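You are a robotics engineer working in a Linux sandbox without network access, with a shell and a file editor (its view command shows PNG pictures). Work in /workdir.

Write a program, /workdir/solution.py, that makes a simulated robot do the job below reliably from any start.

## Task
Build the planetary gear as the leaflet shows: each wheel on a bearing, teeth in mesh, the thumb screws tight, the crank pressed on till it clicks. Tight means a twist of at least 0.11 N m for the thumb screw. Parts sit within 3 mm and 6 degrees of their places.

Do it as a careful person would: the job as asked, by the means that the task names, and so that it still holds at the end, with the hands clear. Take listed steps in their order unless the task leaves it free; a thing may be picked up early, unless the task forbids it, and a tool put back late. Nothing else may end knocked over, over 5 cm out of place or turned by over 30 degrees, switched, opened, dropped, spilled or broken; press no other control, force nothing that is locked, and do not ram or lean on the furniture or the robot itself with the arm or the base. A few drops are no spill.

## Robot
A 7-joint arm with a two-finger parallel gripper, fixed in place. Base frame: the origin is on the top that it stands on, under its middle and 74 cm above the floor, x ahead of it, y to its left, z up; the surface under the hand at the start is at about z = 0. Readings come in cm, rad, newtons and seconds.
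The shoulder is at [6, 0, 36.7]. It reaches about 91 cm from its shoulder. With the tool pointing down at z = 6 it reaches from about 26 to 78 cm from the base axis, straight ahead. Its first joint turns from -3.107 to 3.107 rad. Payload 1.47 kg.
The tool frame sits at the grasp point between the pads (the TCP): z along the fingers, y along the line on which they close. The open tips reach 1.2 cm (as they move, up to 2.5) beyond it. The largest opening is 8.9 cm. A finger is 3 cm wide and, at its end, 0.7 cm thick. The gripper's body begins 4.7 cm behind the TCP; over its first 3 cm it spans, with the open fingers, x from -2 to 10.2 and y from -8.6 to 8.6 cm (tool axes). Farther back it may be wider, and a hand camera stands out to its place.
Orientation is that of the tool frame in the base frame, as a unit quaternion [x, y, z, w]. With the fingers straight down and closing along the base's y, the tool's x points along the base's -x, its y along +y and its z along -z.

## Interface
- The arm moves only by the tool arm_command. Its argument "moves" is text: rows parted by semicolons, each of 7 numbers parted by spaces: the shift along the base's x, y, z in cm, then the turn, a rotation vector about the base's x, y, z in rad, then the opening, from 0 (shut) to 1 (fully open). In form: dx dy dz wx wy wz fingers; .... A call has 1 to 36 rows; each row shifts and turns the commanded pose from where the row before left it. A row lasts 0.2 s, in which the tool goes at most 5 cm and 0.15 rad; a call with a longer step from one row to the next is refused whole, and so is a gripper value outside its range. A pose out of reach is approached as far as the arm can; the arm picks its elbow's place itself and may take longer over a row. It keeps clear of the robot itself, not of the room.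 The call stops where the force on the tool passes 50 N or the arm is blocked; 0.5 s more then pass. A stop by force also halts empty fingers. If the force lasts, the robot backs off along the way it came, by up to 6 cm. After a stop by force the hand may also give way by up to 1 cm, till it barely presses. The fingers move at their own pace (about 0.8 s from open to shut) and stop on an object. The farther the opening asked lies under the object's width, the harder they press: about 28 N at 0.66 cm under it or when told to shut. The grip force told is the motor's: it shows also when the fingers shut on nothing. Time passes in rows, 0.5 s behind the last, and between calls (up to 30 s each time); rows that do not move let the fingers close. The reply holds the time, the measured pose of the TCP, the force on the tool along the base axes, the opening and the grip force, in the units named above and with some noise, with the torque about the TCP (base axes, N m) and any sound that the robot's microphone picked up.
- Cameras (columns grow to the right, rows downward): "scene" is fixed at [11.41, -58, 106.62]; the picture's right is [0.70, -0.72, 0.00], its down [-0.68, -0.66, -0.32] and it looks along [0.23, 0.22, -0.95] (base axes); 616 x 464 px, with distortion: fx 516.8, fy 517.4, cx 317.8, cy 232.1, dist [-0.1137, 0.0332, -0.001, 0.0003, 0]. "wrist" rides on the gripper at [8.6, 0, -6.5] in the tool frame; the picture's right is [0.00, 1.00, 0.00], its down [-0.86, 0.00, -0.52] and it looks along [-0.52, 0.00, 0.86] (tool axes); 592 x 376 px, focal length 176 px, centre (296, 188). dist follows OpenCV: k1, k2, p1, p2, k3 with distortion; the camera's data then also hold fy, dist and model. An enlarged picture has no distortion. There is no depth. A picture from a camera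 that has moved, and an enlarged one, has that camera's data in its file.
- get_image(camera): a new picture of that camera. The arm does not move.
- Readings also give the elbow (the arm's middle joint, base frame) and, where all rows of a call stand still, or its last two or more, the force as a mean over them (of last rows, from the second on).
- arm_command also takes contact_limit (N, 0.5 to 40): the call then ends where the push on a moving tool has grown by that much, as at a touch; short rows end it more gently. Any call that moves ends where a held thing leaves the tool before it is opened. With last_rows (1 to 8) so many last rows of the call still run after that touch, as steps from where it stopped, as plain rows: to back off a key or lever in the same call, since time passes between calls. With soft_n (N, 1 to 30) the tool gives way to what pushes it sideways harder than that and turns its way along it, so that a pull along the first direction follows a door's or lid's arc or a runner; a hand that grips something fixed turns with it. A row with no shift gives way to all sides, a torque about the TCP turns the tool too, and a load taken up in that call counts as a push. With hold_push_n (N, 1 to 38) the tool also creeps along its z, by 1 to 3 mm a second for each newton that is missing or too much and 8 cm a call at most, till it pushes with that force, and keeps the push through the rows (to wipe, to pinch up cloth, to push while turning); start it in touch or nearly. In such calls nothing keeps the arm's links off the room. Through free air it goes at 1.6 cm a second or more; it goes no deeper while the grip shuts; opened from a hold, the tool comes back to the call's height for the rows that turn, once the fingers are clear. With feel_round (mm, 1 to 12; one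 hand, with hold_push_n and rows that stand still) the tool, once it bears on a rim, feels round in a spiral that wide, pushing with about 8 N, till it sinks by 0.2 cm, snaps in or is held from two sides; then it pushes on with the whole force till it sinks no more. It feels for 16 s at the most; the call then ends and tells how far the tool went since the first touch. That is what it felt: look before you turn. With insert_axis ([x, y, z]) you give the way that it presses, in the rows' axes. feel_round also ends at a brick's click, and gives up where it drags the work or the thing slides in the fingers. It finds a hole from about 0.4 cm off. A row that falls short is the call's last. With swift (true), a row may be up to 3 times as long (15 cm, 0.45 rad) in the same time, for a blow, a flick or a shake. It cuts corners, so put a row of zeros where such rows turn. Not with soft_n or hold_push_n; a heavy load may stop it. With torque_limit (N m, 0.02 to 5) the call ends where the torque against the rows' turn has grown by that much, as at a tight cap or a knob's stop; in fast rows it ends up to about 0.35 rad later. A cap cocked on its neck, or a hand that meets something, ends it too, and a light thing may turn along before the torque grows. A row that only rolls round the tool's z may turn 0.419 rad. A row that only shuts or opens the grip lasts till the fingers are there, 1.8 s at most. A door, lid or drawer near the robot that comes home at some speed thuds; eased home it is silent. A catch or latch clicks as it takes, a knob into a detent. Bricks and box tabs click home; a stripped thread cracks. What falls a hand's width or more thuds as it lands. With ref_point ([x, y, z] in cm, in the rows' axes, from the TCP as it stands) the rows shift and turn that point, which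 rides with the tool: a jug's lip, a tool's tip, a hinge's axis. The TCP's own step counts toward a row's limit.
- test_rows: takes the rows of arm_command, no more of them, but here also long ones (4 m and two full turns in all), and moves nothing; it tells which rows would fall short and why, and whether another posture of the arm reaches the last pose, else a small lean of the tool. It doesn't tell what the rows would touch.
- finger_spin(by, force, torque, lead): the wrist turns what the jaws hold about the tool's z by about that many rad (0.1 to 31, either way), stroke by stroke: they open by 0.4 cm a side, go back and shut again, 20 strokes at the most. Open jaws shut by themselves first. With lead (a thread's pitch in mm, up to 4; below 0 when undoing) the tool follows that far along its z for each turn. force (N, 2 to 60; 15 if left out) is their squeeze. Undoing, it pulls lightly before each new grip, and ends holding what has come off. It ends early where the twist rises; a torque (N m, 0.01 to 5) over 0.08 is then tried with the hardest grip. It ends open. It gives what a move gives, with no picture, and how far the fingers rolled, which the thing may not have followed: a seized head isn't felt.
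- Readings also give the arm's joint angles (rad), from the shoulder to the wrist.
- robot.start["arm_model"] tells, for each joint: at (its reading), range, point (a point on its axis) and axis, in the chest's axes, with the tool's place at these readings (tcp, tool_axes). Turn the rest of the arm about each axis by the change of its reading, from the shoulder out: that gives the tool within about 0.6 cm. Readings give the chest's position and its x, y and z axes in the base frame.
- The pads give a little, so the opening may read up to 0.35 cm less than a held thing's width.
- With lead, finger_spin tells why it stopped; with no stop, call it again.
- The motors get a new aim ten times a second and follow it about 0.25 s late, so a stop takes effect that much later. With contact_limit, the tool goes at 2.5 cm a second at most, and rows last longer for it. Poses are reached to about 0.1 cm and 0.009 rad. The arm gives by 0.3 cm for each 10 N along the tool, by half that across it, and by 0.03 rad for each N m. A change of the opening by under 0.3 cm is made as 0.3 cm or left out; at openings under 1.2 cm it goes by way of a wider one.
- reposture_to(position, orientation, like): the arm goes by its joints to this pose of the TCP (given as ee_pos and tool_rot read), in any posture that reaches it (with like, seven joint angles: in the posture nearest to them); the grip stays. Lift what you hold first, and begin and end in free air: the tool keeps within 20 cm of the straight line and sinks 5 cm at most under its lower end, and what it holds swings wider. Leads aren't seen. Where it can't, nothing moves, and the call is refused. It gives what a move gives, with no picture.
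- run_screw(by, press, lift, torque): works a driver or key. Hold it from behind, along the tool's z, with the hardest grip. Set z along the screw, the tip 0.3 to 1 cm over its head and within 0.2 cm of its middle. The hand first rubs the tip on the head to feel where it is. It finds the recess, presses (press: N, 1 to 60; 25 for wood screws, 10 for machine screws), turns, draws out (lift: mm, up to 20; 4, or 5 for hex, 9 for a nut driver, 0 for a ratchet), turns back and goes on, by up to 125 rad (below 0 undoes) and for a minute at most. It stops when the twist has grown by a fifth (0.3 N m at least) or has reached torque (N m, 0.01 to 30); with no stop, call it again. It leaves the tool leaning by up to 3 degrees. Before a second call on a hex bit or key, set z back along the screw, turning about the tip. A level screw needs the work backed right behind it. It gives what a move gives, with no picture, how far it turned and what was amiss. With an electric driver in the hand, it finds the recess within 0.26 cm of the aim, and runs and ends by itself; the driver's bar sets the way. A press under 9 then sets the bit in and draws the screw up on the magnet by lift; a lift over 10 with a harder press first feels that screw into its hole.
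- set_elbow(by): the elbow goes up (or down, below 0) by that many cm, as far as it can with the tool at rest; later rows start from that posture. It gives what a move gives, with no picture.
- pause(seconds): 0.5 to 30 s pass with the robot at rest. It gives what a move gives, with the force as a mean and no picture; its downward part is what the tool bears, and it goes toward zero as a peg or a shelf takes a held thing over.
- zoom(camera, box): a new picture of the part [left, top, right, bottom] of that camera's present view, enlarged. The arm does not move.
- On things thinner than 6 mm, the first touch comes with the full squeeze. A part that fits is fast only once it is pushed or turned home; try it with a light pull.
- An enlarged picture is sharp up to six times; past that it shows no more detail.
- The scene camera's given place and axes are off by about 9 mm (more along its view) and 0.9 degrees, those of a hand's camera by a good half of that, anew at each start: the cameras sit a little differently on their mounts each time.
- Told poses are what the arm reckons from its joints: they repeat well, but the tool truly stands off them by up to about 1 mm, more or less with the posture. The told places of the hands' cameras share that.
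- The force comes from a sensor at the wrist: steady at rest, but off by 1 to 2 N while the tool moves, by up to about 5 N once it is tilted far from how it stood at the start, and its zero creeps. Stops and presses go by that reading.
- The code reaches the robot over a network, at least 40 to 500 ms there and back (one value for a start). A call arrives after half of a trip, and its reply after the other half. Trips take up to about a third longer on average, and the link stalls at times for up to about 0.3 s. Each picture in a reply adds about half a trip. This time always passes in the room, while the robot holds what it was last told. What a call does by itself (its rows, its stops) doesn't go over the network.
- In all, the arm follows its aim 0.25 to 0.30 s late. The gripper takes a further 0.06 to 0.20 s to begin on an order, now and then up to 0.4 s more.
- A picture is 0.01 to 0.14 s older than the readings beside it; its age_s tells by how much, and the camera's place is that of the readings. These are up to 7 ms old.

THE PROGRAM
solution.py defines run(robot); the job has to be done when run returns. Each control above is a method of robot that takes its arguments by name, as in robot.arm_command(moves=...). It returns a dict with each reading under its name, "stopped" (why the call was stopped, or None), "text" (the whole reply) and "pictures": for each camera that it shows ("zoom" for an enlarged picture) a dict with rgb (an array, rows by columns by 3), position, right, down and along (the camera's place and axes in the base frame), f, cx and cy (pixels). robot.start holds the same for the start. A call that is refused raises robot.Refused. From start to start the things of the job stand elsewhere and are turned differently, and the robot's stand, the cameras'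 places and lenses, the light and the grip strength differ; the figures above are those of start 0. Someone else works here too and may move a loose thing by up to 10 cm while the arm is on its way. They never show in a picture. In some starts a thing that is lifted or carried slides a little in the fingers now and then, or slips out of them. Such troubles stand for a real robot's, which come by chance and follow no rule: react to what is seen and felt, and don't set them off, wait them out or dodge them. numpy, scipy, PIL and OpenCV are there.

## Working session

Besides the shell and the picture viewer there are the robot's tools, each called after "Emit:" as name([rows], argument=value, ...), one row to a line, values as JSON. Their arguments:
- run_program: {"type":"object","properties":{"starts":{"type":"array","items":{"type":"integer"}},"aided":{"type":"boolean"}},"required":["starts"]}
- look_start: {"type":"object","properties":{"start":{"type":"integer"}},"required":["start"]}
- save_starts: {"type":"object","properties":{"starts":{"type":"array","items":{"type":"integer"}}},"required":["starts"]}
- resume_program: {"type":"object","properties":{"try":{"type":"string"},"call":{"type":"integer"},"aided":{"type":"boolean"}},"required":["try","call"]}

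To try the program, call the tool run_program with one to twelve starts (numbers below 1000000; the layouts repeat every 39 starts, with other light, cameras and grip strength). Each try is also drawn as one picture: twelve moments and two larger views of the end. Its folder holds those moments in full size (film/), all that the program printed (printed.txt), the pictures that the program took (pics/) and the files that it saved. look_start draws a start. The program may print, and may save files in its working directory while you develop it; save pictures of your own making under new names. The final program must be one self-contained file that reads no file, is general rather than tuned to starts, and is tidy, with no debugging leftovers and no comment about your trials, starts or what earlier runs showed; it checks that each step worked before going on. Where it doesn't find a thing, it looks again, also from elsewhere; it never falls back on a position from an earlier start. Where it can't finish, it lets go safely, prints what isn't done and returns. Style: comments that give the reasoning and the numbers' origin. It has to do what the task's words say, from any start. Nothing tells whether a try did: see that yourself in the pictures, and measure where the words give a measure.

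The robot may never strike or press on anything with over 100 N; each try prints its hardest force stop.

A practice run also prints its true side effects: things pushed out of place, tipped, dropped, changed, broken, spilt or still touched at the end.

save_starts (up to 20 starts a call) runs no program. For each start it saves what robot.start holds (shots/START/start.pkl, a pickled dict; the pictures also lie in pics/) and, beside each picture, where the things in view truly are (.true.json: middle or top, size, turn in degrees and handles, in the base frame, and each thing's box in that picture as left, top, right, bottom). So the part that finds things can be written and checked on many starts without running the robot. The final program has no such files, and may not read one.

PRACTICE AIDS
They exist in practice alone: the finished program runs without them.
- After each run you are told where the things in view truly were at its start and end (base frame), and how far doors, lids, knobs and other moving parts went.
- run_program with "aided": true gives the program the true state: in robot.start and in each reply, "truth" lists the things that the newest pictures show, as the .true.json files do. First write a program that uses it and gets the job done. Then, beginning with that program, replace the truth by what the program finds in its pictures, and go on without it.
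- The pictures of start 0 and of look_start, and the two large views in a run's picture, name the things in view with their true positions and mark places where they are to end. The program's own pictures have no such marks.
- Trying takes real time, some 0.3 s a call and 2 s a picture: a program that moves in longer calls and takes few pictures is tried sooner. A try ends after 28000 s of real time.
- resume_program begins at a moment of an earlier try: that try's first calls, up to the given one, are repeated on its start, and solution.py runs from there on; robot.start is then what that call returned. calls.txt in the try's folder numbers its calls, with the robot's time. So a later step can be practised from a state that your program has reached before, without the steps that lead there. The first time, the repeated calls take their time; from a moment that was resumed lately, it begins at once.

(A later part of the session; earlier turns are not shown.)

```bash
cd /workdir; cat src/47_measure.py src/50_map.py src/55_grasps.py
```

```text
# ---------------------------------------------------------------- measuring a part's pose

LYING = turn(PI / 2 * Y)
# How a part can rest: turns of its frame, and how many headings of each differ.
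TILTS = [turn(polar(0.27, a)) for a in angles(6)]
RESTS = {
    "planet": [T @ turn(a * Z) for T in [np.eye(4)] + TILTS for a in angles(3, PI / 6)]
              + [turn(a * Z) @ LYING @ turn(PI / 12 * Z) for a in angles(8, PI)],
    "sun": [T @ turn(a * Z) for T in [np.eye(4)] + TILTS for a in angles(3, PI / 6)]
           + [turn(a * Z) @ turn(1.8 * Y) @ turn(PI / 12 * Z) for a in angles(16)],
    "ring": [np.eye(4)],
    "carrier": [turn(a * Z) for a in angles(12, 2 * PI / 3)],
    "spacer": [np.eye(4)] + [turn(a * Z) @ LYING for a in angles(12, PI)],
    "screw": [np.eye(4), DOWN] + [turn(a * Z) @ turn(lean * Y) for a in angles(30) for lean in (PI / 2, 1.12)],
    "crank": [turn(a * Z) @ turn(roll * X) for a in angles(30) for roll in (0, PI / 2)],
}


def floors_near(kit, point, margin):
    """The heights of what a thing within `margin` of the point may lie on: table, mat or plate."""
    at = apply(inv(kit), point)
    floors = {0.0: not inside(MAT, at, -margin), MAT_TOP: inside(MAT, at, margin), PLATE_TOP: inside(PLATE, at, margin + 1)}
    return kit[2, 3] + np.array([height for height, there in floors.items() if there])


def blob(view, image, point, reach):
    """The mask of the largest patch of the image within `reach` of a point, or None."""
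    scale = view.scale(point)
    mask = cv2.morphologyEx((image > 0.33).astype(np.uint8), cv2.MORPH_CLOSE, disc(0.08 * scale))
    mask = cv2.morphologyEx(mask, cv2.MORPH_OPEN, disc(0.09 * scale))
    _, labels = cv2.connectedComponents(mask)
    near = cv2.circle(np.zeros_like(mask), tuple(int(v) for v in view.project(point)), int(reach * scale), 1, -1)
    counts = np.bincount(labels[(near & mask) > 0], minlength=1)
    if counts.max() < 0.3 * scale ** 2:
        return None
    mask = (labels == counts.argmax()).astype(np.uint8)
    return cv2.drawContours(mask, cv2.findContours(mask, cv2.RETR_EXTERNAL, cv2.CHAIN_APPROX_SIMPLE)[0], -1, 1, -1)


def centroid(mask):
    moments = cv2.moments(mask, binaryImage=True)
    return np.array([moments["m10"], moments["m01"]]) / max(moments["m00"], 1) + 0.5


def meeting_point(views, pixels, near):
    """Where the rays through the pixels meet; `near` settles what they leave open."""
    across = [np.eye(3) - np.outer(ray, ray) for ray in map(View.ray, views, pixels)]
    return np.linalg.solve(sum(across) + 1e-3 * np.eye(3),
                           sum(A @ view.eye for A, view in zip(across, views)) + 1e-3 * near)


def overlap(views, masks, T, pieces):
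    drawn = [silhouette(view, T, pieces, mask.shape[1] / view.size[0]) for view, mask in zip(views, masks)]
    return np.mean([(a & b).sum() / max((a | b).sum(), 1) for a, b in zip(drawn, masks)])


def seal_curves(view, T):
    return joined([rim(view, T, radius, 0.7, sign) for radius, sign in zip(SEAL, (-1, 1))])


def part_cues(kind, view):
    if kind == "bearing":
        return [(view, view.light, seal_curves, 0.05)]
    if kind == "screw":   # polished steel may be lighter or darker than what is behind it
        return [(view, view.light, lambda v, T: outline(v, T, SHAPES[kind], 0), 0.05)]
    whole = SOLIDS[kind] if kind == "crank" else None
    cues = [(view, colourfulness(view.rgb, kind), lambda v, T: outline(v, T, SHAPES[kind], -1, whole), 0.1)]
    if kind == "crank":
        cues.append((view, view.light, lambda v, T: outline(v, T, KNOB, 1, whole), 0.05))
    return cues


def unhidden(cue, cover):
    """The cue without the points that a mask of nearer things covers."""
    view, image, curves, least_step = cue
    cover = cv2.dilate(cover, disc(5))

    def free_curves(view, T):
        found = curves(view, T)
        if not len(found[0]):
            return found
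        free = sample(cover, view.project(apply(T, found[0]))[None])[0] == 0
        return [column[free] for column in found]

    return view, image, free_curves, least_step


def refine(cues, T, pivot, spread, reaches):
    """The pose near T that fits the cues, and the share of edges that agree with it.

    spread is how far T may be off along and about the axes of the frame `pivot`."""
    def place(x):
        return pivot @ twist(x) @ inv(pivot) @ T

    coarse = max(1, cues[0][0].scale(T[:3, 3]) / 35)   # the models are no truer than 0.4 mm
    x, share = fit_edges(cues, place, np.zeros(6), np.array(spread, float), coarse * np.array(reaches))
    return place(x), share


def squared_up(kind, cues, T, share, floors):
    """A part that fits about as well standing or lying level does so, on what is under it."""
    axis, middle = T[:3, 2], Thing(kind, T).middle
    standing = abs(axis[2]) > 0.7
    off = swing(axis, Z * np.sign(axis[2]) if standing else unit(axis * [1, 1, 0]))
    span = np.ptp(np.vstack(SHAPES[kind]), axis=0).max()
    if norm(off) > 0.4 / span or (kind == "crank" and not standing):
        return T
    flat = about(middle, off) @ T
    above = min(Thing(kind, flat).points[:, 2].min() - floors, key=abs)
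    if abs(above) < 0.45:   # the arm's own reckoning may be off by a millimetre
        flat = shift(0, 0, np.clip(above, -0.08, 0.08) - above) @ flat
    flat, flat_share = refine(cues, flat, shift(middle), (0.3, 0.3, 0.003, 1e-4, 1e-4, 0.1), (6, 4, 3, 2))
    return flat if flat_share > share - 0.2 else T


def ring_phase(views, T):
    """The ring's pose with a tooth along x: their ridges are light, the gaps between them dark."""
    around = angles(720)
    ridges = apply(T, polar(np.array([[5.45], [5.6]]), around[None] + np.zeros((2, 1)), 1.5))
    total = 0
    for view in views:
        pixels = view.project(ridges)
        blue = sample(view.rgb[..., 2] - view.rgb[..., 0], pixels)
        seen = view.holds(pixels)
        total += ((blue - blue[seen].mean()) * seen * np.exp(36j * around)).sum()
    return T @ turn(np.angle(total) / 36 * Z)


def planet_way_up(views, T):
    """A planet's outline is the same from both faces; its underside has the wider hole."""
    def rim_contrast(S):
        total = 0
        for view in views:
            from_above = apply(inv(S), view.eye)[2] > 0.7
            points, normals, _ = rim(view, S, *((PLANET_BORE, 1.4) if from_above else (PLANET_POCKET, 0)), 0)
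            total += find_edges(view.light, view.project(apply(S, points)), normals, 3, 0)[1].mean()
        return total

    return max(T, T @ about((0, 0, 0.7), PI * X), key=rim_contrast)


def bearing_poses(views, near):
    pixels = []
    for view in views:
        box, z = (near[0] - 3, near[0] + 3, near[1] - 3, near[1] + 3), 1.6
        score = seal(view.from_above(view.light, np.eye(4), box, z, 0.04)[0], 25)
        pixels.append(view.project(plane_grid(box, z, 0.04).reshape(-1, 3)[score.argmax()]))
    return [(1.0, shift(meeting_point(views, pixels, near) - 0.7 * Z))]


def rough_poses(kind, views, near):
    """The few poses whose silhouettes cover the part's patches best, each with that share."""
    pieces, zoom = SHAPES[kind], 0.25
    reach = norm(np.ptp(np.vstack(pieces), axis=0)[:2]) / 2.5 + 0.5
    masks = [blob(view, colourfulness(view.rgb, kind), near, reach) for view in views]
    if any(mask is None for mask in masks):
        return []
    target = meeting_point(views, [centroid(mask) for mask in masks], near)
    masks = [cv2.resize(mask, None, fx=zoom, fy=zoom, interpolation=cv2.INTER_AREA) for mask in masks]

    def centred(R):
        T = shift(target - Thing(kind, R, pieces).middle) @ R
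        drawn = [centroid(silhouette(view, T, pieces, zoom)) / zoom for view in views]
        T = shift(target - meeting_point(views, drawn, near)) @ T
        return overlap(views, masks, T, pieces), T

    poses = []
    for best in sorted(map(centred, RESTS[kind]), key=first, reverse=True)[:3]:
        for step in (0.1, 0.1, 0.05, 0.025):
            for way in np.vstack([np.eye(3), -np.eye(3)]):
                best = max(best, centred(turn(step * way) @ best[1]), key=first)
        poses.append(best)
    if kind == "crank":   # its green part looks the same from both faces
        poses = [(covered, min((T, T @ about((0, 0, 0.635), PI * X)), key=lambda S: sum(
            view.light[silhouette(view, S, KNOB) > 0].sum() / max(silhouette(view, S, KNOB).sum(), 1)
            for view in views))) for covered, T in poses]
    return poses


class Knurl:
    """Finds a thumb screw by its lines, as its polished steel may be as grey as the mat: the knurl
    runs along the screw, and the thread makes the shank look busy."""

    HEAD = (0, 0, 2.0)

    def __init__(self, views, near, covers=None):
        self.views, self.fields = views, []
        for i, view in enumerate(views):
            dy, dx = np.gradient(view.light)
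            blurred = cv2.GaussianBlur(np.dstack([dx * dx - dy * dy, 2 * dx * dy, dx * dx + dy * dy]),
                                       (0, 0), 0.035 * view.scale(near))
            grain = 3 * np.median(blurred[..., 2]) + 3e-5
            field = blurred / (blurred[..., 2:] + grain * np.array([1, 1, 6])) * (saturation(view.rgb) < 0.4)[..., None]
            self.fields.append((field * (1 if covers is None else 1 - covers[i][..., None])).astype(np.float32))

    @staticmethod
    def pattern(view, T):
        """Pixels, with weights for the direction of the lines there and for their presence."""
        facing = heading(apply(inv(T), view.eye) - Knurl.HEAD)
        round_it = facing + np.arcsin(np.linspace(-0.93, 0.93, 14))
        side, head, shank = polar(1, facing + PI / 2), np.linspace(1.57, 2.45, 6), np.linspace(0.1, 1.1, 8)
        groups = [(polar(0.95, round_it, z), 1, 0) for z in head]
        groups += [(polar(0.95, round_it, z), -0.8, 0) for z in (1.33, 1.43, 2.59, 2.69)]
        groups += [(np.outer([-r, r], side) + z * Z, -0.8, 0) for r in (1.08, 1.2) for z in head]
        groups += [(np.outer([-0.15, 0, 0.15], side) + z * Z, 0, 1.5) for z in shank]
        groups += [(np.outer([-0.42, 0.42], side) + z * Z, 0, -1.2) for z in shank[:5]]
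        groups += [(np.outer([-0.15, 0, 0.15], side) - 0.2 * Z, 0, -1.2)]
        points = apply(T, np.vstack([group[0] for group in groups]))
        lined, busy = np.vstack([np.tile(group[1:], (len(group[0]), 1)) for group in groups]).T
        pixels = view.project(points)
        way = (view.project(points + 0.1 * T[:3, 2]) - pixels) @ [1, 1j]
        doubled = -lined * (way / np.maximum(abs(way), 1e-6)) ** 2
        return pixels, np.c_[doubled.real, doubled.imag, busy] / 120

    def scores(self, T, offsets=np.zeros((1, 3))):
        total, head = 0, apply(T, self.HEAD)
        for view, field in zip(self.views, self.fields):
            pixels, expected = self.pattern(view, T)
            moves = view.project(head + offsets) - view.project(head)
            total = total + (sample(field, pixels + moves[:, None]) * expected).sum((1, 2))
        return total / len(self.views)

    def refine(self, T, pivot, spread):
        """Like refine for edges; the grade is about 0.85 for a screw in full view."""
        spread = np.array(spread, float)
        free = spread > 1e-3

        def place(x):
            six = np.zeros(6)
            six[free] = x * spread[free]
            return pivot @ twist(six) @ inv(pivot) @ T

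        x = np.zeros(free.sum())
        for size in (1.0, 0.4):
            x = minimize(lambda x: 0.004 * x @ x - self.scores(place(x))[0], x, method="Nelder-Mead",
                         options=dict(initial_simplex=x + size * np.vstack([np.eye(len(x)), 0 * x]) - 0.2 * size,
                                      xatol=0.03, fatol=5e-4)).x
        return place(x), self.scores(place(x))[0]

    def search(self, near, kit):
        offsets = plane_grid((-1.5, 1.51, -1.5, 1.51), 0, 0.15).reshape(-1, 3)
        tries = []
        for rest in RESTS["screw"]:
            for floor in floors_near(kit, near, 2.0):
                T = shift(*(near - apply(rest, self.HEAD))[:2], floor - Thing("screw", rest).points[:, 2].min()) @ rest
                scores = self.scores(T, offsets)
                T = shift(offsets[scores.argmax()]) @ T
                if floor in floors_near(kit, apply(T, self.HEAD), 0.3):
                    tries.append((scores.max(), T))
        fits = [self.refine(T, shift(apply(T, self.HEAD)), (0.15, 0.15, 0.04, 0, 0, 0.15))
                for _, T in sorted(tries, key=first, reverse=True)[:4]]
        T, grade = max(fits, key=second, default=(shift(near), 0.0))
        # It may also lie aslant, across an edge.
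        aslant, better = self.refine(T, shift(apply(T, self.HEAD)), (0.1, 0.1, 0.2, 0.15, 0.15, 0.05))
        return (aslant, better) if better > grade + 0.06 else (T, grade)


def measure(kind, views, near, kit):
    """The pose of the part of that kind near a point, and a grade up to 1 for how well it fits."""
    if kind == "screw":
        return Knurl(views, near).search(near, kit)
    cues = [cue for view in views for cue in part_cues(kind, view)]
    fits = []
    for covered, T in bearing_poses(views, near) if kind == "bearing" else rough_poses(kind, views, near):
        T, share = refine(cues, T, shift(Thing(kind, T).middle), (0.3, 0.3, 0.4, 0.15, 0.15, 0.15), (9, 6, 4, 3, 2, 2))
        fits.append(((covered + share) / 2, share, T))
    if not fits:
        return None, 0.0
    grade, share, T = max(fits, key=first)
    T = squared_up(kind, cues, T, share, floors_near(kit, near, 2.0))
    if kind == "spacer" and T[2, 2] < -0.7:   # its ends are alike
        T = T @ about((0, 0, 1.105), PI * X)
    if kind in ("ring", "planet"):
        T = (ring_phase if kind == "ring" else planet_way_up)(views, T)
    return T, grade


# ---------------------------------------------------------------- what stands in the way

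POST = cylinder(5, 0, 90, (-10, 15))
COLUMN = cylinder(7.5, 0, 45, (6, 0))
LEAFLET_SLOPE, LEAFLET_TOP = 1.25, 25.0        # they lean back by about 45 degrees


class Heights:
    """The top of whatever stands on each square millimetre of the table.

    The hand comes from above, so a pose that is clear of this map can be reached and left
    straight up."""

    BOX, CELL = (-85, 60, -50, 60), 0.1
    AROUND = np.vstack([polar(1, angles(8)), np.zeros((1, 3))])

    def __init__(self, kit, leaflet_foot):
        """leaflet_foot(x) is the y in the kit frame at which the leaflets meet the table."""
        self.kit, self.to_kit = kit, inv(kit)
        x, y = (np.arange(a, b, self.CELL) for a, b in (self.BOX[:2], self.BOX[2:]))
        ramp = (y[:, None] - leaflet_foot(x)[None, :]) * LEAFLET_SLOPE
        self.grid = np.clip(ramp, 0, LEAFLET_TOP).astype(np.float32)
        self.add(np.eye(4), [box_points(*STAND, 50), POST, COLUMN])
        self.add(kit, [block(MAT, 0, MAT_TOP), block(RACK, 0, 1.15)]
                 + [cylinder(RACK_BOSS, 0, RACK_TOP, at) for at in RACK_SOCKETS]
                 + [cylinder(0.35, 0, 2.1, at) for at in BEARING_PEGS + SPACER_PEGS])

    def cells(self, points):
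        return (apply(self.to_kit, points)[..., :2] - self.BOX[::2]) / self.CELL

    def add(self, T, pieces):
        for piece in pieces:
            points = apply(T, piece)
            hull = cv2.convexHull(np.round(self.cells(points)).astype(np.int32))
            x0, y0 = np.maximum(hull.min((0, 1)), 0)
            x1, y1 = hull.max((0, 1)) + 1
            window = self.grid[y0:max(y1, 0), x0:max(x1, 0)]
            if window.size:
                layer = np.zeros_like(window)
                cv2.fillConvexPoly(layer, hull - (x0, y0), float((points[:, 2] - self.kit[2, 3]).max()))
                np.maximum(window, layer, out=window)

    def clear(self, point, radius):
        cv2.circle(self.grid, tuple(int(round(v)) for v in self.cells(point)), int(radius / self.CELL), 0, -1)

    def copy(self):
        other = object.__new__(Heights)
        other.__dict__.update(self.__dict__, grid=self.grid.copy())
        return other

    def gap(self, points, margin):
        """How far the points are above everything within `margin` sideways of them."""
        cells = np.round(self.cells(points[:, None] + margin * self.AROUND)).astype(int)
        x, y = (np.clip(cells[..., i], 0, self.grid.shape[1 - i] - 1) for i in (0, 1))
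        return (points[:, 2] - self.kit[2, 3] - self.grid[y, x].max(1)).min()

    def room(self, T, openings):
        """The widest of a few sideways margins that the fingers have at T; 0 if they have none."""
        fingers, body = (apply(T, np.vstack(p)) for p in zip(*(hand_points(round(o, 1)) for o in openings)))
        for margin in (1.0, 0.5, 0.25, 0.12):
            if self.gap(fingers, margin) > -0.02 and self.gap(body, 0.6 + margin) > 0.6 + margin:
                return margin
        return 0.0

    def lets_pass(self, T, points):
        return self.gap(apply(T, points), 1.2) > 1.2

    def free_spots(self, radius):
        """Places on the mat with nothing but bare mat within the radius, and how much more."""
        bare = cv2.distanceTransform((abs(self.grid - MAT_TOP) < 0.01).astype(np.uint8), cv2.DIST_L2, 5) * self.CELL
        spots = apply(self.kit, plane_grid(MAT, MAT_TOP, 2.0).reshape(-1, 3))
        x, y = np.round(self.cells(spots)).astype(int).T
        return spots[bare[y, x] > radius], bare[y, x][bare[y, x] > radius] - radius


# ---------------------------------------------------------------- grasps

# pose: of the tool, in the part's frame; up: the way in, likewise; plumb: along the part's axis.
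Grasp = collections.namedtuple("Grasp", "pose width up cost plumb")

# For a standing part: where the finger tips go, the heading of the closing axis, the width and
# a cost. Wheels are taken between two teeth, so that each pad bears on two and squares them;
# the ring by its wall, with the inner pad on the teeth 15 degrees to either side.
STANDING = {
    "bearing": [((0, 0, 0.1), a, 2.2, 0) for a in angles(24)],
    "planet": [((0, 0, z), a + PI / 12, 4.06, 2 * z - 0.3) for a in angles(12) for z in (0.15, 0.55)],
    "sun": [((0, 0, 3.0), a, 2.0, 0) for a in angles(24)],
    "ring": [(polar(5.74, a, z), a + flip, 1.62, z - 0.45) for a in angles(18) + PI / 36
             for flip in (0, PI) for z in (0.45, 0.85)],
    "spacer": [((0, 0, z), a, 1.3, 2 * z - 1.9) for a in angles(24) for z in (0.95, 1.35)],
    "carrier": [(polar(r, a, 0.1), a + side, 2.0, 2 * (r - 3.3)) for a in angles(3)
                for side in (PI / 2, -PI / 2) for r in (3.3, 3.9)],
    "screw": [((0, 0, 1.7), a, 1.9, 0) for a in angles(24)],
    "crank": [((0, 0, 0.12), side, 2.55, 0) for side in (PI / 2, -PI / 2)],
}
# For a lying part: points on the axis of its round stretch, and its width there.
ON_ITS_SIDE = {
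    "bearing": ([(0, 0, 0.35)], 2.2),
    "planet": ([(0, 0, 0.7), (0, 0, 1.4)], 4.06),
    "sun": ([(0, 0, 3.4), (0, 0, 4.4)], 2.0),
    "spacer": ([(0, 0, z) for z in (1.1, 1.5, 0.7, 1.85, 0.35)], 1.3),
    "screw": ([(0, 0, z) for z in (2.0, 2.35, 1.65)], 1.9),
    "crank": ([(4.95, 0, z) for z in (3.0, 3.5)], 1.52),
}
# Where that will not do, it is moved first, taken by its ends: points between them, and the width.
BY_ITS_ENDS = {
    "bearing": ([(0, 0, 0.35)], 0.7),
    "planet": ([(0, 0, 0.7)], 1.4),
    "spacer": ([(0, 0, 1.1)], 2.21),
    "screw": ([(0, 0, 1.26)], 2.52),
    "crank": ([(x, 0, 0.635) for x in (2.4, 1.2, 0)], 1.27),
}


def pinch(low, up, closing, width, lean, slide=0.0):
    """The tool leaning about its closing axis, with the lowest of its pads at `low`."""
    along = apply(turn(lean * closing), -up)
    R = np.eye(4)
    R[:3, :3] = np.stack([np.cross(closing, along), closing, along], 1)
    corner = PAD_HALF - PAD_CORNER
    x = -np.sign(R[:3, 0] @ up) * corner * min(1, abs(lean) / 0.35) + slide
    rise = PAD_CORNER + (corner - abs(x)) * abs(np.sin(lean))
    return shift(low + rise * up) @ R @ shift(-x, 0, PAD_CORNER - tip_reach(width))


@functools.lru_cache(maxsize=None)
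def faces_of(kind):
    return [ConvexHull(piece).equations for piece in SOLIDS[kind]]


def fouls(kind, grasp):
    """Whether the hand, a little open, would be in the part itself at the grasp or just above it."""
    points = apply(grasp.pose, np.vstack(hand_points(round(grasp.width + 0.6, 1))))
    points = points[norm(points, axis=1) < 8]
    points = np.vstack([points, points + 0.7 * grasp.up])
    return any(((points @ faces[:, :3].T + faces[:, 3]).max(1, initial=-1) < 0).any() for faces in faces_of(kind))


def grasps_of(thing):
    """The ways to take a part as it lies, the plainest first."""
    kind, up, found = thing.kind, thing.pose[2, :3], []
    if abs(up[2]) > 0.7:
        up = Z * np.sign(up[2])
        top = np.vstack(SHAPES[kind])[:, 2].max()
        for low, angle, width, cost in STANDING[kind]:
            low = np.array(low) if up[2] > 0 else np.r_[low[:2], top - 0.12]
            for lean, slide in [(0, 0), (0, 0.8), (0, -0.8)] + [(s * a, 0) for a in (0.2, 0.35, 0.55, 0.8) for s in (1, -1)]:
                found.append(Grasp(pinch(low, up, polar(1, angle), width, lean, slide), width, up,
                                   cost + 3 * abs(lean) + abs(slide), lean == 0 and up[2] > 0))
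    elif kind in ON_ITS_SIDE:
        up = unit(up * [1, 1, 0])
        points, width = ON_ITS_SIDE[kind]
        for (order, point), side, lean, spare in itertools.product(
                enumerate(points), (1, -1), rad([0, 15, -15, 30, -30, 45, -45, 52, -52, 60, -60]), (0.14, 0.35)):
            low = np.array(point) - min(width / 2 - spare, 1.0) * up
            found.append(Grasp(pinch(low, up, side * np.cross(Z, up), width, lean), width, up,
                               0.2 * order + abs(lean) + 4 * spare, False))
        # At the end of the arm's reach, the hand has to lean round the part's axis too.
        for side, roll in itertools.product((1, -1), (0.25, -0.25)):
            aslant = apply(turn(roll * Z), up)
            found.append(Grasp(pinch(points[0] - 0.3 * aslant, aslant, side * np.cross(Z, aslant), width, 0),
                               width, aslant, 3.2, False))
        ends, length = BY_ITS_ENDS.get(kind, ([], 0))
        for point, side, lean, depth in itertools.product(ends, (1, -1), (0, 0.3, -0.3, 0.55, -0.55), (0.45, 0.1)):
            if abs(thing.pose[2, 2]) < 0.2:
                found.append(Grasp(pinch(point - depth * up, up, side * Z, length, lean), length, up,
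                                   3.4 + abs(lean) - 2 * depth, False))
    return sorted(filter(lambda grasp: not fouls(kind, grasp), found), key=lambda grasp: grasp.cost)


def resting(kind, up, spot, yaw):
    """The pose of a part that lies on a spot with its own direction `up` upwards."""
    R = turn(yaw * Z) @ (DOWN if up[2] < -0.99 else turn(swing(up, Z)))
    points = Thing(kind, R).points
    middle = (points.min(0) + points.max(0)) / 2
    return shift(spot - np.r_[middle[:2], points[:, 2].min()]) @ R
```

```bash
cd /workdir; cat src/60_job.py src/70_handle.py
```

```text
# ---------------------------------------------------------------- getting about and looking

class Workplace:
    """The arm at the table: knows the kit's frame and the obstacles, travels and takes views."""

    def __init__(self, robot):
        self.robot = robot
        self.arm = Arm(robot)
        self.kit = self.fixed = self.maps = None
        self.base = None     # the kit frame as the base plate has it: the plate lies loose on the mat
        self.things = []     # every loose thing seen, as Thing
        self.built = [Thing("base", np.eye(4))]   # the parts in their places, in the plate's frame
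        self.refuted = []    # kinds and places of patches that proved to be no such part
        self.held = None     # the part in the hand, as Thing with its pose in the tool frame

    def set_kit(self, kit, leaflet_foot=lambda x: np.full(len(x), 15.5)):
        self.kit = self.base = kit
        self.fixed = Heights(kit, leaflet_foot)

    def heights(self, without=None):
        heights = self.fixed.copy()
        for frame, things in ((np.eye(4), self.things), (self.base, self.built)):
            for thing in things:
                if thing is not without:
                    heights.add(frame @ thing.pose, thing.solid)
        return heights

    def posture(self, T, heights):
        """Joint angles for T with the forearm clear of the room, or None."""
        q = self.arm.kin.inverse(T)
        if q is None or heights.gap(self.arm.kin.link_points(q), 1.0) < 1.5:
            return None
        return q

    def bulk(self):
        """Points on the hand and on what it holds, in the tool frame."""
        load = [self.held.points[::5]] if self.held else []
        return np.vstack([*hand_points(round(self.arm.opening, 1)), *load])

    def way_to(self, goal, q):
        """Poses from here to the goal as the joints would go to q, and how many of them only roll.

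        Rows that roll far get shared out among the wrist's joints, which twists the arm."""
        arm = self.arm
        start, q0 = arm.pose, arm.joints
        roll = q[6] - q0[6] if abs(q[6] - q0[6]) > 2.2 else 0
        rolled = [start @ turn(a * Z) for a in np.linspace(0, roll, 1 + int(abs(roll) / 0.3))]
        start, q0 = rolled[-1], q0 + roll * np.eye(7)[6]
        shares = np.linspace(0, 1, 2 + int(max(norm(goal[:3, 3] - start[:3, 3]) / 4, abs(q - q0).max() / 0.13)))
        way = [arm.kin.forward(q0 + s * (q - q0))[0] for s in shares]
        off = start[:3, 3] - way[0][:3, 3], goal[:3, 3] - way[-1][:3, 3]
        for s, T in zip(shares, way):   # the joint model is 0.6 cm off: bend the way to its ends
            T[:3, 3] += (1 - s) * off[0] + s * off[1]
            T[2, 3] = (1 - s) * start[2, 3] + s * goal[2, 3]
        return rolled + way[1:-1] + [goal], len(rolled) - 1

    def travel(self, goal):
        """Up as far as the way needs, across, and down to the goal."""
        arm, heights, bulk = self.arm, self.heights(), self.bulk()
        q = arm.kin.inverse(goal)
        if q is None:
            raise Trouble("a pose is out of reach")
        way, rolls = self.way_to(goal, q)
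        # Any loose thing may have been moved into the way, so the hand crosses above them all.
        loose = max([thing.points[:, 2].max() for thing in self.things], default=PATCHES["sun"][1]) + 0.7
        for floor in np.arange(min(arm.position[2], goal[2, 3]), 45, 1.0):
            raised = [shift(0, 0, max(0, floor - T[2, 3])) @ T for T in way]
            if all(apply(T, bulk)[:, 2].min() > loose and heights.lets_pass(T, bulk) for T in raised):
                break
        else:
            raise Trouble("no free way for the hand")
        if rolls:
            if floor > arm.position[2]:
                arm.move(raised[0], 4.5)
            if arm.reposture(raised[rolls], np.r_[arm.joints[:6], q[6]]):
                raised = raised[rolls:]
        stopped = arm.follow(raised if raised[0][2, 3] > arm.position[2] + 0.2 else raised[1:])
        if stopped:
            raise Trouble(f"the way was cut short: {stopped}")
        above = arm.kin.inverse(raised[-1])
        if (norm(arm.position - raised[-1][:3, 3]) > 0.5 or norm(rotvec(goal @ inv(arm.pose))) > 0.04
                or abs(arm.joints - (q if above is None else above)).max() > 0.7):
            self.right_posture(raised[-1], q, heights)
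        if norm(arm.position - goal[:3, 3]) > 0.25 and arm.probe(goal, 8):
            arm.move(raised[-1])
            raise Trouble("the hand met something on its way down")

    def right_posture(self, T, q, heights):
        """Sets a drifted elbow or wrist right, above T: told poses repeat only in like postures, and a
        low elbow could strike something. Where the arm finds no way at once, it goes in stages."""
        arm = self.arm
        for rise, stages in ((5, 1), (12, 1), (12, 5), (20, 5)):
            high = shift(0, 0, rise) @ T
            arm.move(shift(0, 0, high[2, 3] - arm.position[2]) @ arm.pose, 4.5)
            aim = arm.kin.inverse(high)
            postures = np.linspace(arm.joints, q if aim is None else aim, stages + 1)[1:]
            poses = [arm.kin.forward(between)[0] for between in postures[:-1]] + [high]
            if (all(heights.lets_pass(shift(0, 0, -3) @ P, self.bulk()) for P in poses)
                    and all(map(arm.reposture, poses, postures))):
                break
        arm.move(shift(0, 0, arm.position[2] - T[2, 3]) @ T)
        arm.move(T)

    def view_from(self, eyes, points):
        """Brings the camera to one of the eyes, the first if it is no harder to reach, with the
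        points in sight above the fingers. Tells whether one would do."""
        arm, heights, options = self.arm, self.heights(), []
        for order, eye in enumerate(eyes):
            bearing = heading(eye - arm.kin.shoulder)
            now = -wrap(heading(arm.pose[:3, 1]) + PI / 2 - bearing)   # about the last joint's angle
            options += [(order + abs(roll - now) + max(0, abs(roll) - 2) + 6 * abs(lean), eye, bearing, roll, lean)
                        for roll in np.r_[now, np.arange(-2.75, 2.8, 0.25)] for lean in (0, 0.25, -0.25, 0.5)]
        for _, eye, bearing, roll, lean in sorted(options, key=first):
            T = turn(bearing * Z) @ turn(-lean * Y) @ turn((PI - roll) * Z) @ DOWN
            T[:3, 3] = eye - T[:3, :3] @ CAMERA[:3, 3]
            view = arm.camera(T)
            pixels = view.project(points)
            if (view.holds(pixels, 6).all() and pixels[:, 1].max() < view.centre[1] + 25
                    and heights.lets_pass(T, self.bulk()) and self.posture(T, heights) is not None):
                self.travel(T)
                return True
        return False

    def find_kit(self):
        """Wide pictures tell roughly where the kit is, and a look from above confirms it. Failing
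        that, the hand goes high up for new pictures, straight on and to either side."""
        arm, pictures = self.arm, self.robot.start["pictures"].values()
        bearing = heading(arm.position - arm.kin.shoulder)
        for aside in (0, 0.7, -0.7, 1.4, -1.4, 0):
            frames = [found for picture in pictures for found in rough_kit_frames(View(picture))]
            for _, frame in sorted(frames, key=first, reverse=True)[:2]:
                self.set_kit(frame)
                if self.centre_on_base():
                    return
            arm.lift(max(0.5, 36 - arm.position[2]), 4.5)
            self.travel(shift(arm.kin.shoulder + polar(42, bearing + aside, 8)) @ turn((bearing + aside + PI) * Z) @ DOWN)
            pictures = [self.robot.get_image(camera=name)["pictures"][name] for name in ("scene", "wrist")]
        raise Trouble("the base plate was not found")

    def centre_on_base(self):
        around = apply(self.kit, polar(11, angles(12), TRACK_TOP))
        # From this height the fingers clear the leaflets, even if the kit is not where it seems.
        if not self.view_from([apply(self.kit, (x, -3, LEAFLET_TOP + 11)) for x in (6, 0, -6)], around):
            return False
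        view, cell, box = self.arm.look(around), 0.1, (-12, 12, -12, 12)
        light, _ = view.from_above(view.light, self.kit, box, TRACK_TOP, cell)
        off = abs(norm(plane_grid((-7.5, 7.55, -7.5, 7.55), 0, cell), axis=-1) - np.mean(TRACK_RADII))
        track, beside = off < 0.3, (off > 0.4) & (off < 0.8)
        score = cv2.filter2D(light, -1, (track / track.sum() - beside / beside.sum()).astype(np.float32))
        row, column = np.unravel_index(score.argmax(), score.shape)
        frame = self.kit @ shift(box[0] + column * cell, box[2] + row * cell, 0)
        x, share = fit_edges(grey_cues([view], track_curves), lambda x: level(frame, x), np.zeros(4),
                             np.array([1, 1, 1, 0.01]), (8, 5, 3, 2))
        if share > 0.5:
            self.set_kit(frame @ shift(x[0], x[1], 0))
        return share > 0.5

    def calibrate(self):
        """Fits the camera's seat on the hand, and the kit's pose, to views of the base plate.

        Views with the wrist rolled fix the seat sideways, leaning ones fix it along the fingers,
        and views with the plate off to one side tell the camera's roll from the kit's."""
        arm, views, biases = self.arm, [], []
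        centre = apply(self.kit, (0, 0, 4.0))
        bearing = heading(centre - arm.kin.shoulder)
        around = apply(self.kit, np.vstack([polar(7.4, angles(12), TRACK_TOP), PINS + PIN_TOP * Z]))
        for roll, lean, aside, distance in ((0, 0.45, 0, 10), (0, 0, 7, 10), (0, 0, -7, 10), (0, -0.3, 0, 12),
                                            (1.1, 0, 5, 9), (2.2, 0, -3, 10), (-1.1, 0, -5, 9), (-2.2, 0, 3, 10)):
            T = (shift(centre) @ turn((bearing + PI - roll) * Z) @ DOWN @ turn(lean * Y)
                 @ shift(-1, aside, -distance))
            self.travel(T)
            arm.rest()
            views.append(arm.look(around))
            tool, told = views[-1].told @ inv(CAMERA), told_pose(arm.reply)
            biases.append(np.r_[tool[:3, 3] - told[:3, 3], rotvec(tool @ inv(told))])
        arm.bias = np.mean(biases, 0)
        arm.mount, kit, share = fit_camera(views, self.kit)
        if share < 0.5:
            raise Trouble("the hand camera could not be calibrated on the base plate")
        grey = np.median(np.vstack([v.picture["rgb"][::4, ::4].reshape(-1, 3) for v in views]), 0)
        arm.gains = grey.mean() / grey   # mat and plate fill these pictures, and both are grey
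        self.set_kit(kit)
        self.maps = Survey(kit)

    def picture_of(self, points, height, aside=np.zeros(3)):
        """An enlarged picture of the points from about `height` above them, or None."""
        middle = points.mean(0) + aside
        inward = unit((self.arm.kin.shoulder - middle) * [1, 1, 0])
        eyes = [middle + (height + up) * Z + back * inward
                for up, back in ((0, 0), (0, -4), (0, 4), (5, 0), (5, -7), (5, 7), (10, 0), (5, 14), (10, 24))]
        return self.arm.look(points) if self.view_from(eyes, points) else None

    def picture_beside(self, points):
        """A second picture from 7 cm aside, which gives the depth, or None."""
        eye, (x, y) = self.arm.camera().eye, self.arm.pose[:3, :2].T
        x = unit(x * [1, 1, 0])
        eyes = [eye + 7 * way + up * Z for up in (0, 5) for way in (x, y, -y, -x)]
        return self.arm.look(points) if self.view_from(eyes, points) else None

    def in_rack(self, thing):
        at = apply(inv(self.kit), thing.pose[:3, 3])[:2]
        return (thing.kind == "screw" and thing.measured and thing.pose[2, 2] > 0.9
                and norm(at - RACK_SOCKETS, axis=1).min() < 1.0)

    def survey(self, tiles, aside=np.zeros(3)):
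        """Looks over the tiles, and takes what is in them for patches yet to be measured."""
        self.arm.grip(FULL_OPENING)
        for tile in tiles:
            view = self.picture_of(apply(self.kit, block(tile, 0, 2)), 27, aside)
            if view:
                self.maps.add(tile, view, self.base, self.built[1:])

        def seen(thing):
            return any(inside(tile, apply(inv(self.kit), thing.middle)) for tile in tiles)

        patches = [patch for patch in self.maps.things() if seen(patch)]
        for patch in patches:
            for kind, point in self.refuted:
                patch.merit *= 0.25 if kind == patch.kind and norm((patch.middle - point)[:2]) < 1.5 else 1
        # A screw in the rack shows only its plain top to the survey.
        self.things = [thing for thing in self.things if self.in_rack(thing) or not seen(thing)] + patches
        note("survey", tiles, patches)

    def survey_round(self, point, radius):
        at = apply(inv(self.kit), point)
        self.survey([tile for tile in TILES if inside(tile, at, radius)])

    def examine(self, thing):
        """Measures a thing in two close views. Tells whether it is the part it was taken for."""
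        size = np.ptp(np.vstack(SOLIDS[thing.kind]), axis=0)
        radius = max(*size[:2], 0.6 * size[2], 2.4) / 2 + (2.2 if thing.kind == "crank" else 1.2)
        near = thing.middle if thing.measured else np.r_[thing.middle[:2], floors_near(self.kit, thing.middle, 0).max() + 0.8]
        around = near + np.vstack([polar(radius, angles(8)), [0.7 * size[2] * Z]])
        self.arm.grip(FULL_OPENING)
        views = [self.picture_of(around, max(15, 11 + 1.5 * radius))]
        views += [views[0] and self.picture_beside(around)]
        pose, grade = measure(thing.kind, views, near, self.kit) if all(views) else (None, 0)
        note("examine", thing.kind, grade, pose, thing, views)
        # True parts grade 0.75 or more; a doubtful patch has to do as well.
        thing.measured = grade > (0.62 if thing.merit > 0.3 else 0.74) and not any(
            part.kind == thing.kind and norm((self.base @ part.pose - pose)[:3, 3]) < 1 for part in self.built)
        if not thing.measured:
            thing.merit = 0
            self.refuted.append((thing.kind, near))
            return False
        thing.pose, thing.solid, thing.merit = pose, SOLIDS[thing.kind], 1.0

        def stands_for_it(other):
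            if other.kind == thing.kind:
                return norm((other.middle - thing.middle)[:2]) < 0.4 * size[:2].max()
            return not other.measured and thing.kind != "ring" and thing.distance(other.middle) < 0.3

        self.things = [other for other in self.things if other is thing or not stands_for_it(other)]
        return True


# ---------------------------------------------------------------- taking and setting down

ROOM_COST = {1.0: 0, 0.5: 0.3, 0.25: 1.2, 0.12: 3.0}
RELEASE = 0.6     # the fingers open by this much to let go
Pick = collections.namedtuple("Pick", "grasp opening")


class Handler(Workplace):
    """Plans grasps, picks parts up, checks how they sit in the hand and sets them down."""

    grasp = None    # by which the held part was taken
    scene = None    # where a part was last handled, and so where to look if it is lost

    def strain(self, T, openings, heights):
        """A cost for having the tool at T: little room, the last joint or the elbow near an end."""
        room = heights.room(T, openings)
        q = self.posture(T, heights) if room else None
        if q is None or self.arm.kin.inverse(shift(0, 0, 7) @ T) is None:
            return np.inf
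        return ROOM_COST[room] + 0.1 * abs(q[6]) + max(0, abs(q[6]) - 2.3) + 2 * max(0, 0.8 - q[3]) + 0.2 * abs(q[4])

    def best_goal(self, in_hand, width, goals, heights, enough=0.0):
        """The cheapest of the goals for a part held so, with its cost."""
        best = (np.inf, None)
        for goal in goals:
            T = goal @ inv(in_hand)
            if T[2, 2] < -0.45:   # the fingers lean by 63 degrees at most
                best = min(best, (self.strain(T, (width + RELEASE,), heights), goal), key=first)
            if best[0] < enough:
                break
        return best

    def plan(self, thing, grasps, goals_for, heights):
        """The cheapest Pick with which the part can also be brought to a goal, or None."""
        best, least = None, np.inf
        for grasp in grasps:
            if grasp.cost + 0.15 >= least:
                break
            T, up = thing.pose @ grasp.pose, thing.pose[:3, :3] @ grasp.up
            for play, cost in ((1.2, grasp.cost), (0.6, grasp.cost + 0.4)):
                opening = grasp.width + play
                if cost >= least or not heights.room(shift(2 * up) @ T, (opening,)):
                    continue
                cost += self.strain(T, (opening, grasp.width), heights)
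                if cost < least:
                    cost += self.best_goal(inv(grasp.pose), grasp.width, goals_for(grasp), heights, 0.8)[0] // 0.8
                if cost < least:
                    best, least = Pick(grasp, opening), cost
        return best

    def part_fitter(self, thing, margin=0.4):
        """Takes a picture where the hand is; returns a function that fits the part's pose to it."""
        points = thing.points
        view = self.arm.look(np.vstack([points.min(0) - margin, points.max(0) + margin, points]))
        cover = self.arm.fingers_in(view)
        knurl = thing.kind == "screw" and Knurl([view], thing.middle, [cover])
        cues = [unhidden(cue, cover) for cue in part_cues(thing.kind, view)]

        def fit(start, pivot, spread):
            if knurl:
                pose, grade = knurl.refine(start, pivot, spread)
            else:
                pose, grade = refine(cues, start, pivot, spread, (12, 8, 5, 3, 2))
            note("fit", thing.kind, grade, pose, thing.pose, pivot, view)
            return ring_phase([view], pose) if thing.kind == "ring" else pose, grade

        return fit

    def pick(self, thing, pick):
        arm, grasp = self.arm, pick.grasp
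        up = thing.pose[:3, :3] @ grasp.up
        tips = apply(grasp.pose, hand_points(round(grasp.width, 1))[0]) @ grasp.up
        depth = (np.vstack(SHAPES[thing.kind]) @ grasp.up).max() - tips.min()
        self.scene = thing.middle
        arm.grip(pick.opening)
        self.travel(shift((depth + 2.5) * up) @ thing.pose @ grasp.pose)
        pose, grade = self.part_fitter(thing)(thing.pose, shift(thing.middle), (0.15, 0.15, 1e-4, 1e-4, 1e-4, 0.04))
        if thing.kind == "screw" and grade < 0.55 and abs(unit(thing.middle - arm.camera().eye) @ pose[:3, 2]) > 0.75:
            pose = thing.pose   # end on it shows little of its knurl; the fingers will tell
        elif grade < 0.45 or norm(Thing(thing.kind, pose).middle - thing.middle) > 0.4:
            thing.measured = False
            raise Trouble(f"the {thing.kind} is no longer where it was")
        thing.pose = pose
        T = pose @ grasp.pose
        arm.move(shift((depth + 0.4) * up) @ T)
        touched = arm.probe(T, 4)
        if touched and (arm.position - T[:3, 3]) @ up > 0.25:
            raise Trouble(f"the fingers met something above the {thing.kind}")
        if not touched and norm(arm.position - T[:3, 3]) > 0.1:
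            arm.move(T)
        before = arm.pose
        arm.grip(0)
        # The pads centre the part between them; the closing may also shake the arm a little.
        in_hand = inv(shift((arm.position - before[:3, 3]) * [0, 0, 1]) @ before) @ pose
        in_hand = shift(0, -(in_hand @ grasp.pose)[1, 3], 0) @ in_hand
        note("picked", thing.kind, arm.opening, in_hand, inv(grasp.pose))
        if not -0.4 < arm.opening - grasp.width < 0.25:
            thing.measured, closed = False, arm.opening
            arm.grip(pick.opening)
            raise Trouble(f"the fingers closed to {closed:.1f} cm on the {thing.kind}")
        self.things.remove(thing)
        self.held, self.grasp = Thing(thing.kind, in_hand), grasp
        arm.move(shift(1.8 * up) @ arm.pose, 0.75)

    def holding(self):
        return self.held is not None and self.arm.opening > 0.6 * self.grasp.width

    def check_hold(self):
        """Measures where the part sits between the pads: it can slide and swing in their plane."""
        arm = self.arm
        if not self.holding():
            raise Trouble(f"the {self.held.kind} has slipped out of the fingers")
        thing = Thing(self.held.kind, arm.pose @ self.held.pose)
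        closing = arm.pose[:3, 1]
        pivot = shift(apply(arm.pose, (0, 0, tip_reach(self.grasp.width) - 0.5)))
        pivot[:3, :3] = np.stack([unit(np.cross(closing, Z)), closing, unit(Z - closing * closing[2])], 1)
        fit = self.part_fitter(thing, 0.8)
        free = (0.1, 0.06, 0.15, 0.005, 0.03, 0.02)
        poses = [thing.pose]
        if thing.kind == "sun":   # its round shaft can roll between the pads, and its teeth with it
            poses = [thing.pose @ turn(a * Z) for a in wrap(angles(5, PI / 6), PI / 6)]
        pose, grade = max((fit(start, pivot, free) for start in poses), key=second)
        for drop, swung, start in itertools.product((0.2, 0.45, 0.7, 1.0), (0, 0.15, -0.15), poses):
            if grade > 0.62:
                break
            start = pivot @ shift(0, 0, -drop) @ turn(swung * Y) @ inv(pivot) @ start
            other, better = fit(start, pivot, free)
            pose, grade = (other, better) if better > grade + 0.05 else (pose, grade)
        if grade < 0.4:
            raise Trouble(f"the {thing.kind} has shifted in the fingers past measuring")
        # One picture tells the depth only to a millimetre, and that of a screw's knurl to three.
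        aside = (inv(pivot) @ pose @ inv(thing.pose) @ pivot)[0, 3]
        if abs(aside) < (0.35 if thing.kind == "screw" else 0.12):
            pose, _ = fit(shift(-aside * pivot[:3, 0]) @ pose, pivot, (0.015,) + free[1:])
        self.held.pose = inv(arm.pose) @ pose

    def carry(self, goals, hover):
        """Brings the held part above the best of the goals, and returns that goal."""
        cost, goal = self.best_goal(self.held.pose, self.grasp.width, goals, self.heights())
        if goal is None:
            raise Trouble(f"there is no room to put the {self.held.kind} down as it is held")
        note("goal", cost)
        self.travel(shift(0, 0, hover) @ goal @ inv(self.held.pose))
        self.check_hold()
        return goal

    def let_go(self):
        """Opens the fingers a little; returns the part as it was left."""
        thing = Thing(self.held.kind, self.arm.pose @ self.held.pose)
        self.arm.grip(self.grasp.width + RELEASE)
        self.held, self.scene = None, thing.middle
        return thing

    def set_down(self, goal):
        """Lowers the held part from above the goal till it touches, and leaves it there."""
        T = goal @ inv(self.held.pose)
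        self.arm.move(shift(0, 0, 1.2) @ T)
        self.arm.probe(shift(0, 0, -0.6) @ T, 2.5, 0.3)
        self.things.append(self.let_go())
        self.arm.lift(3.5)
```

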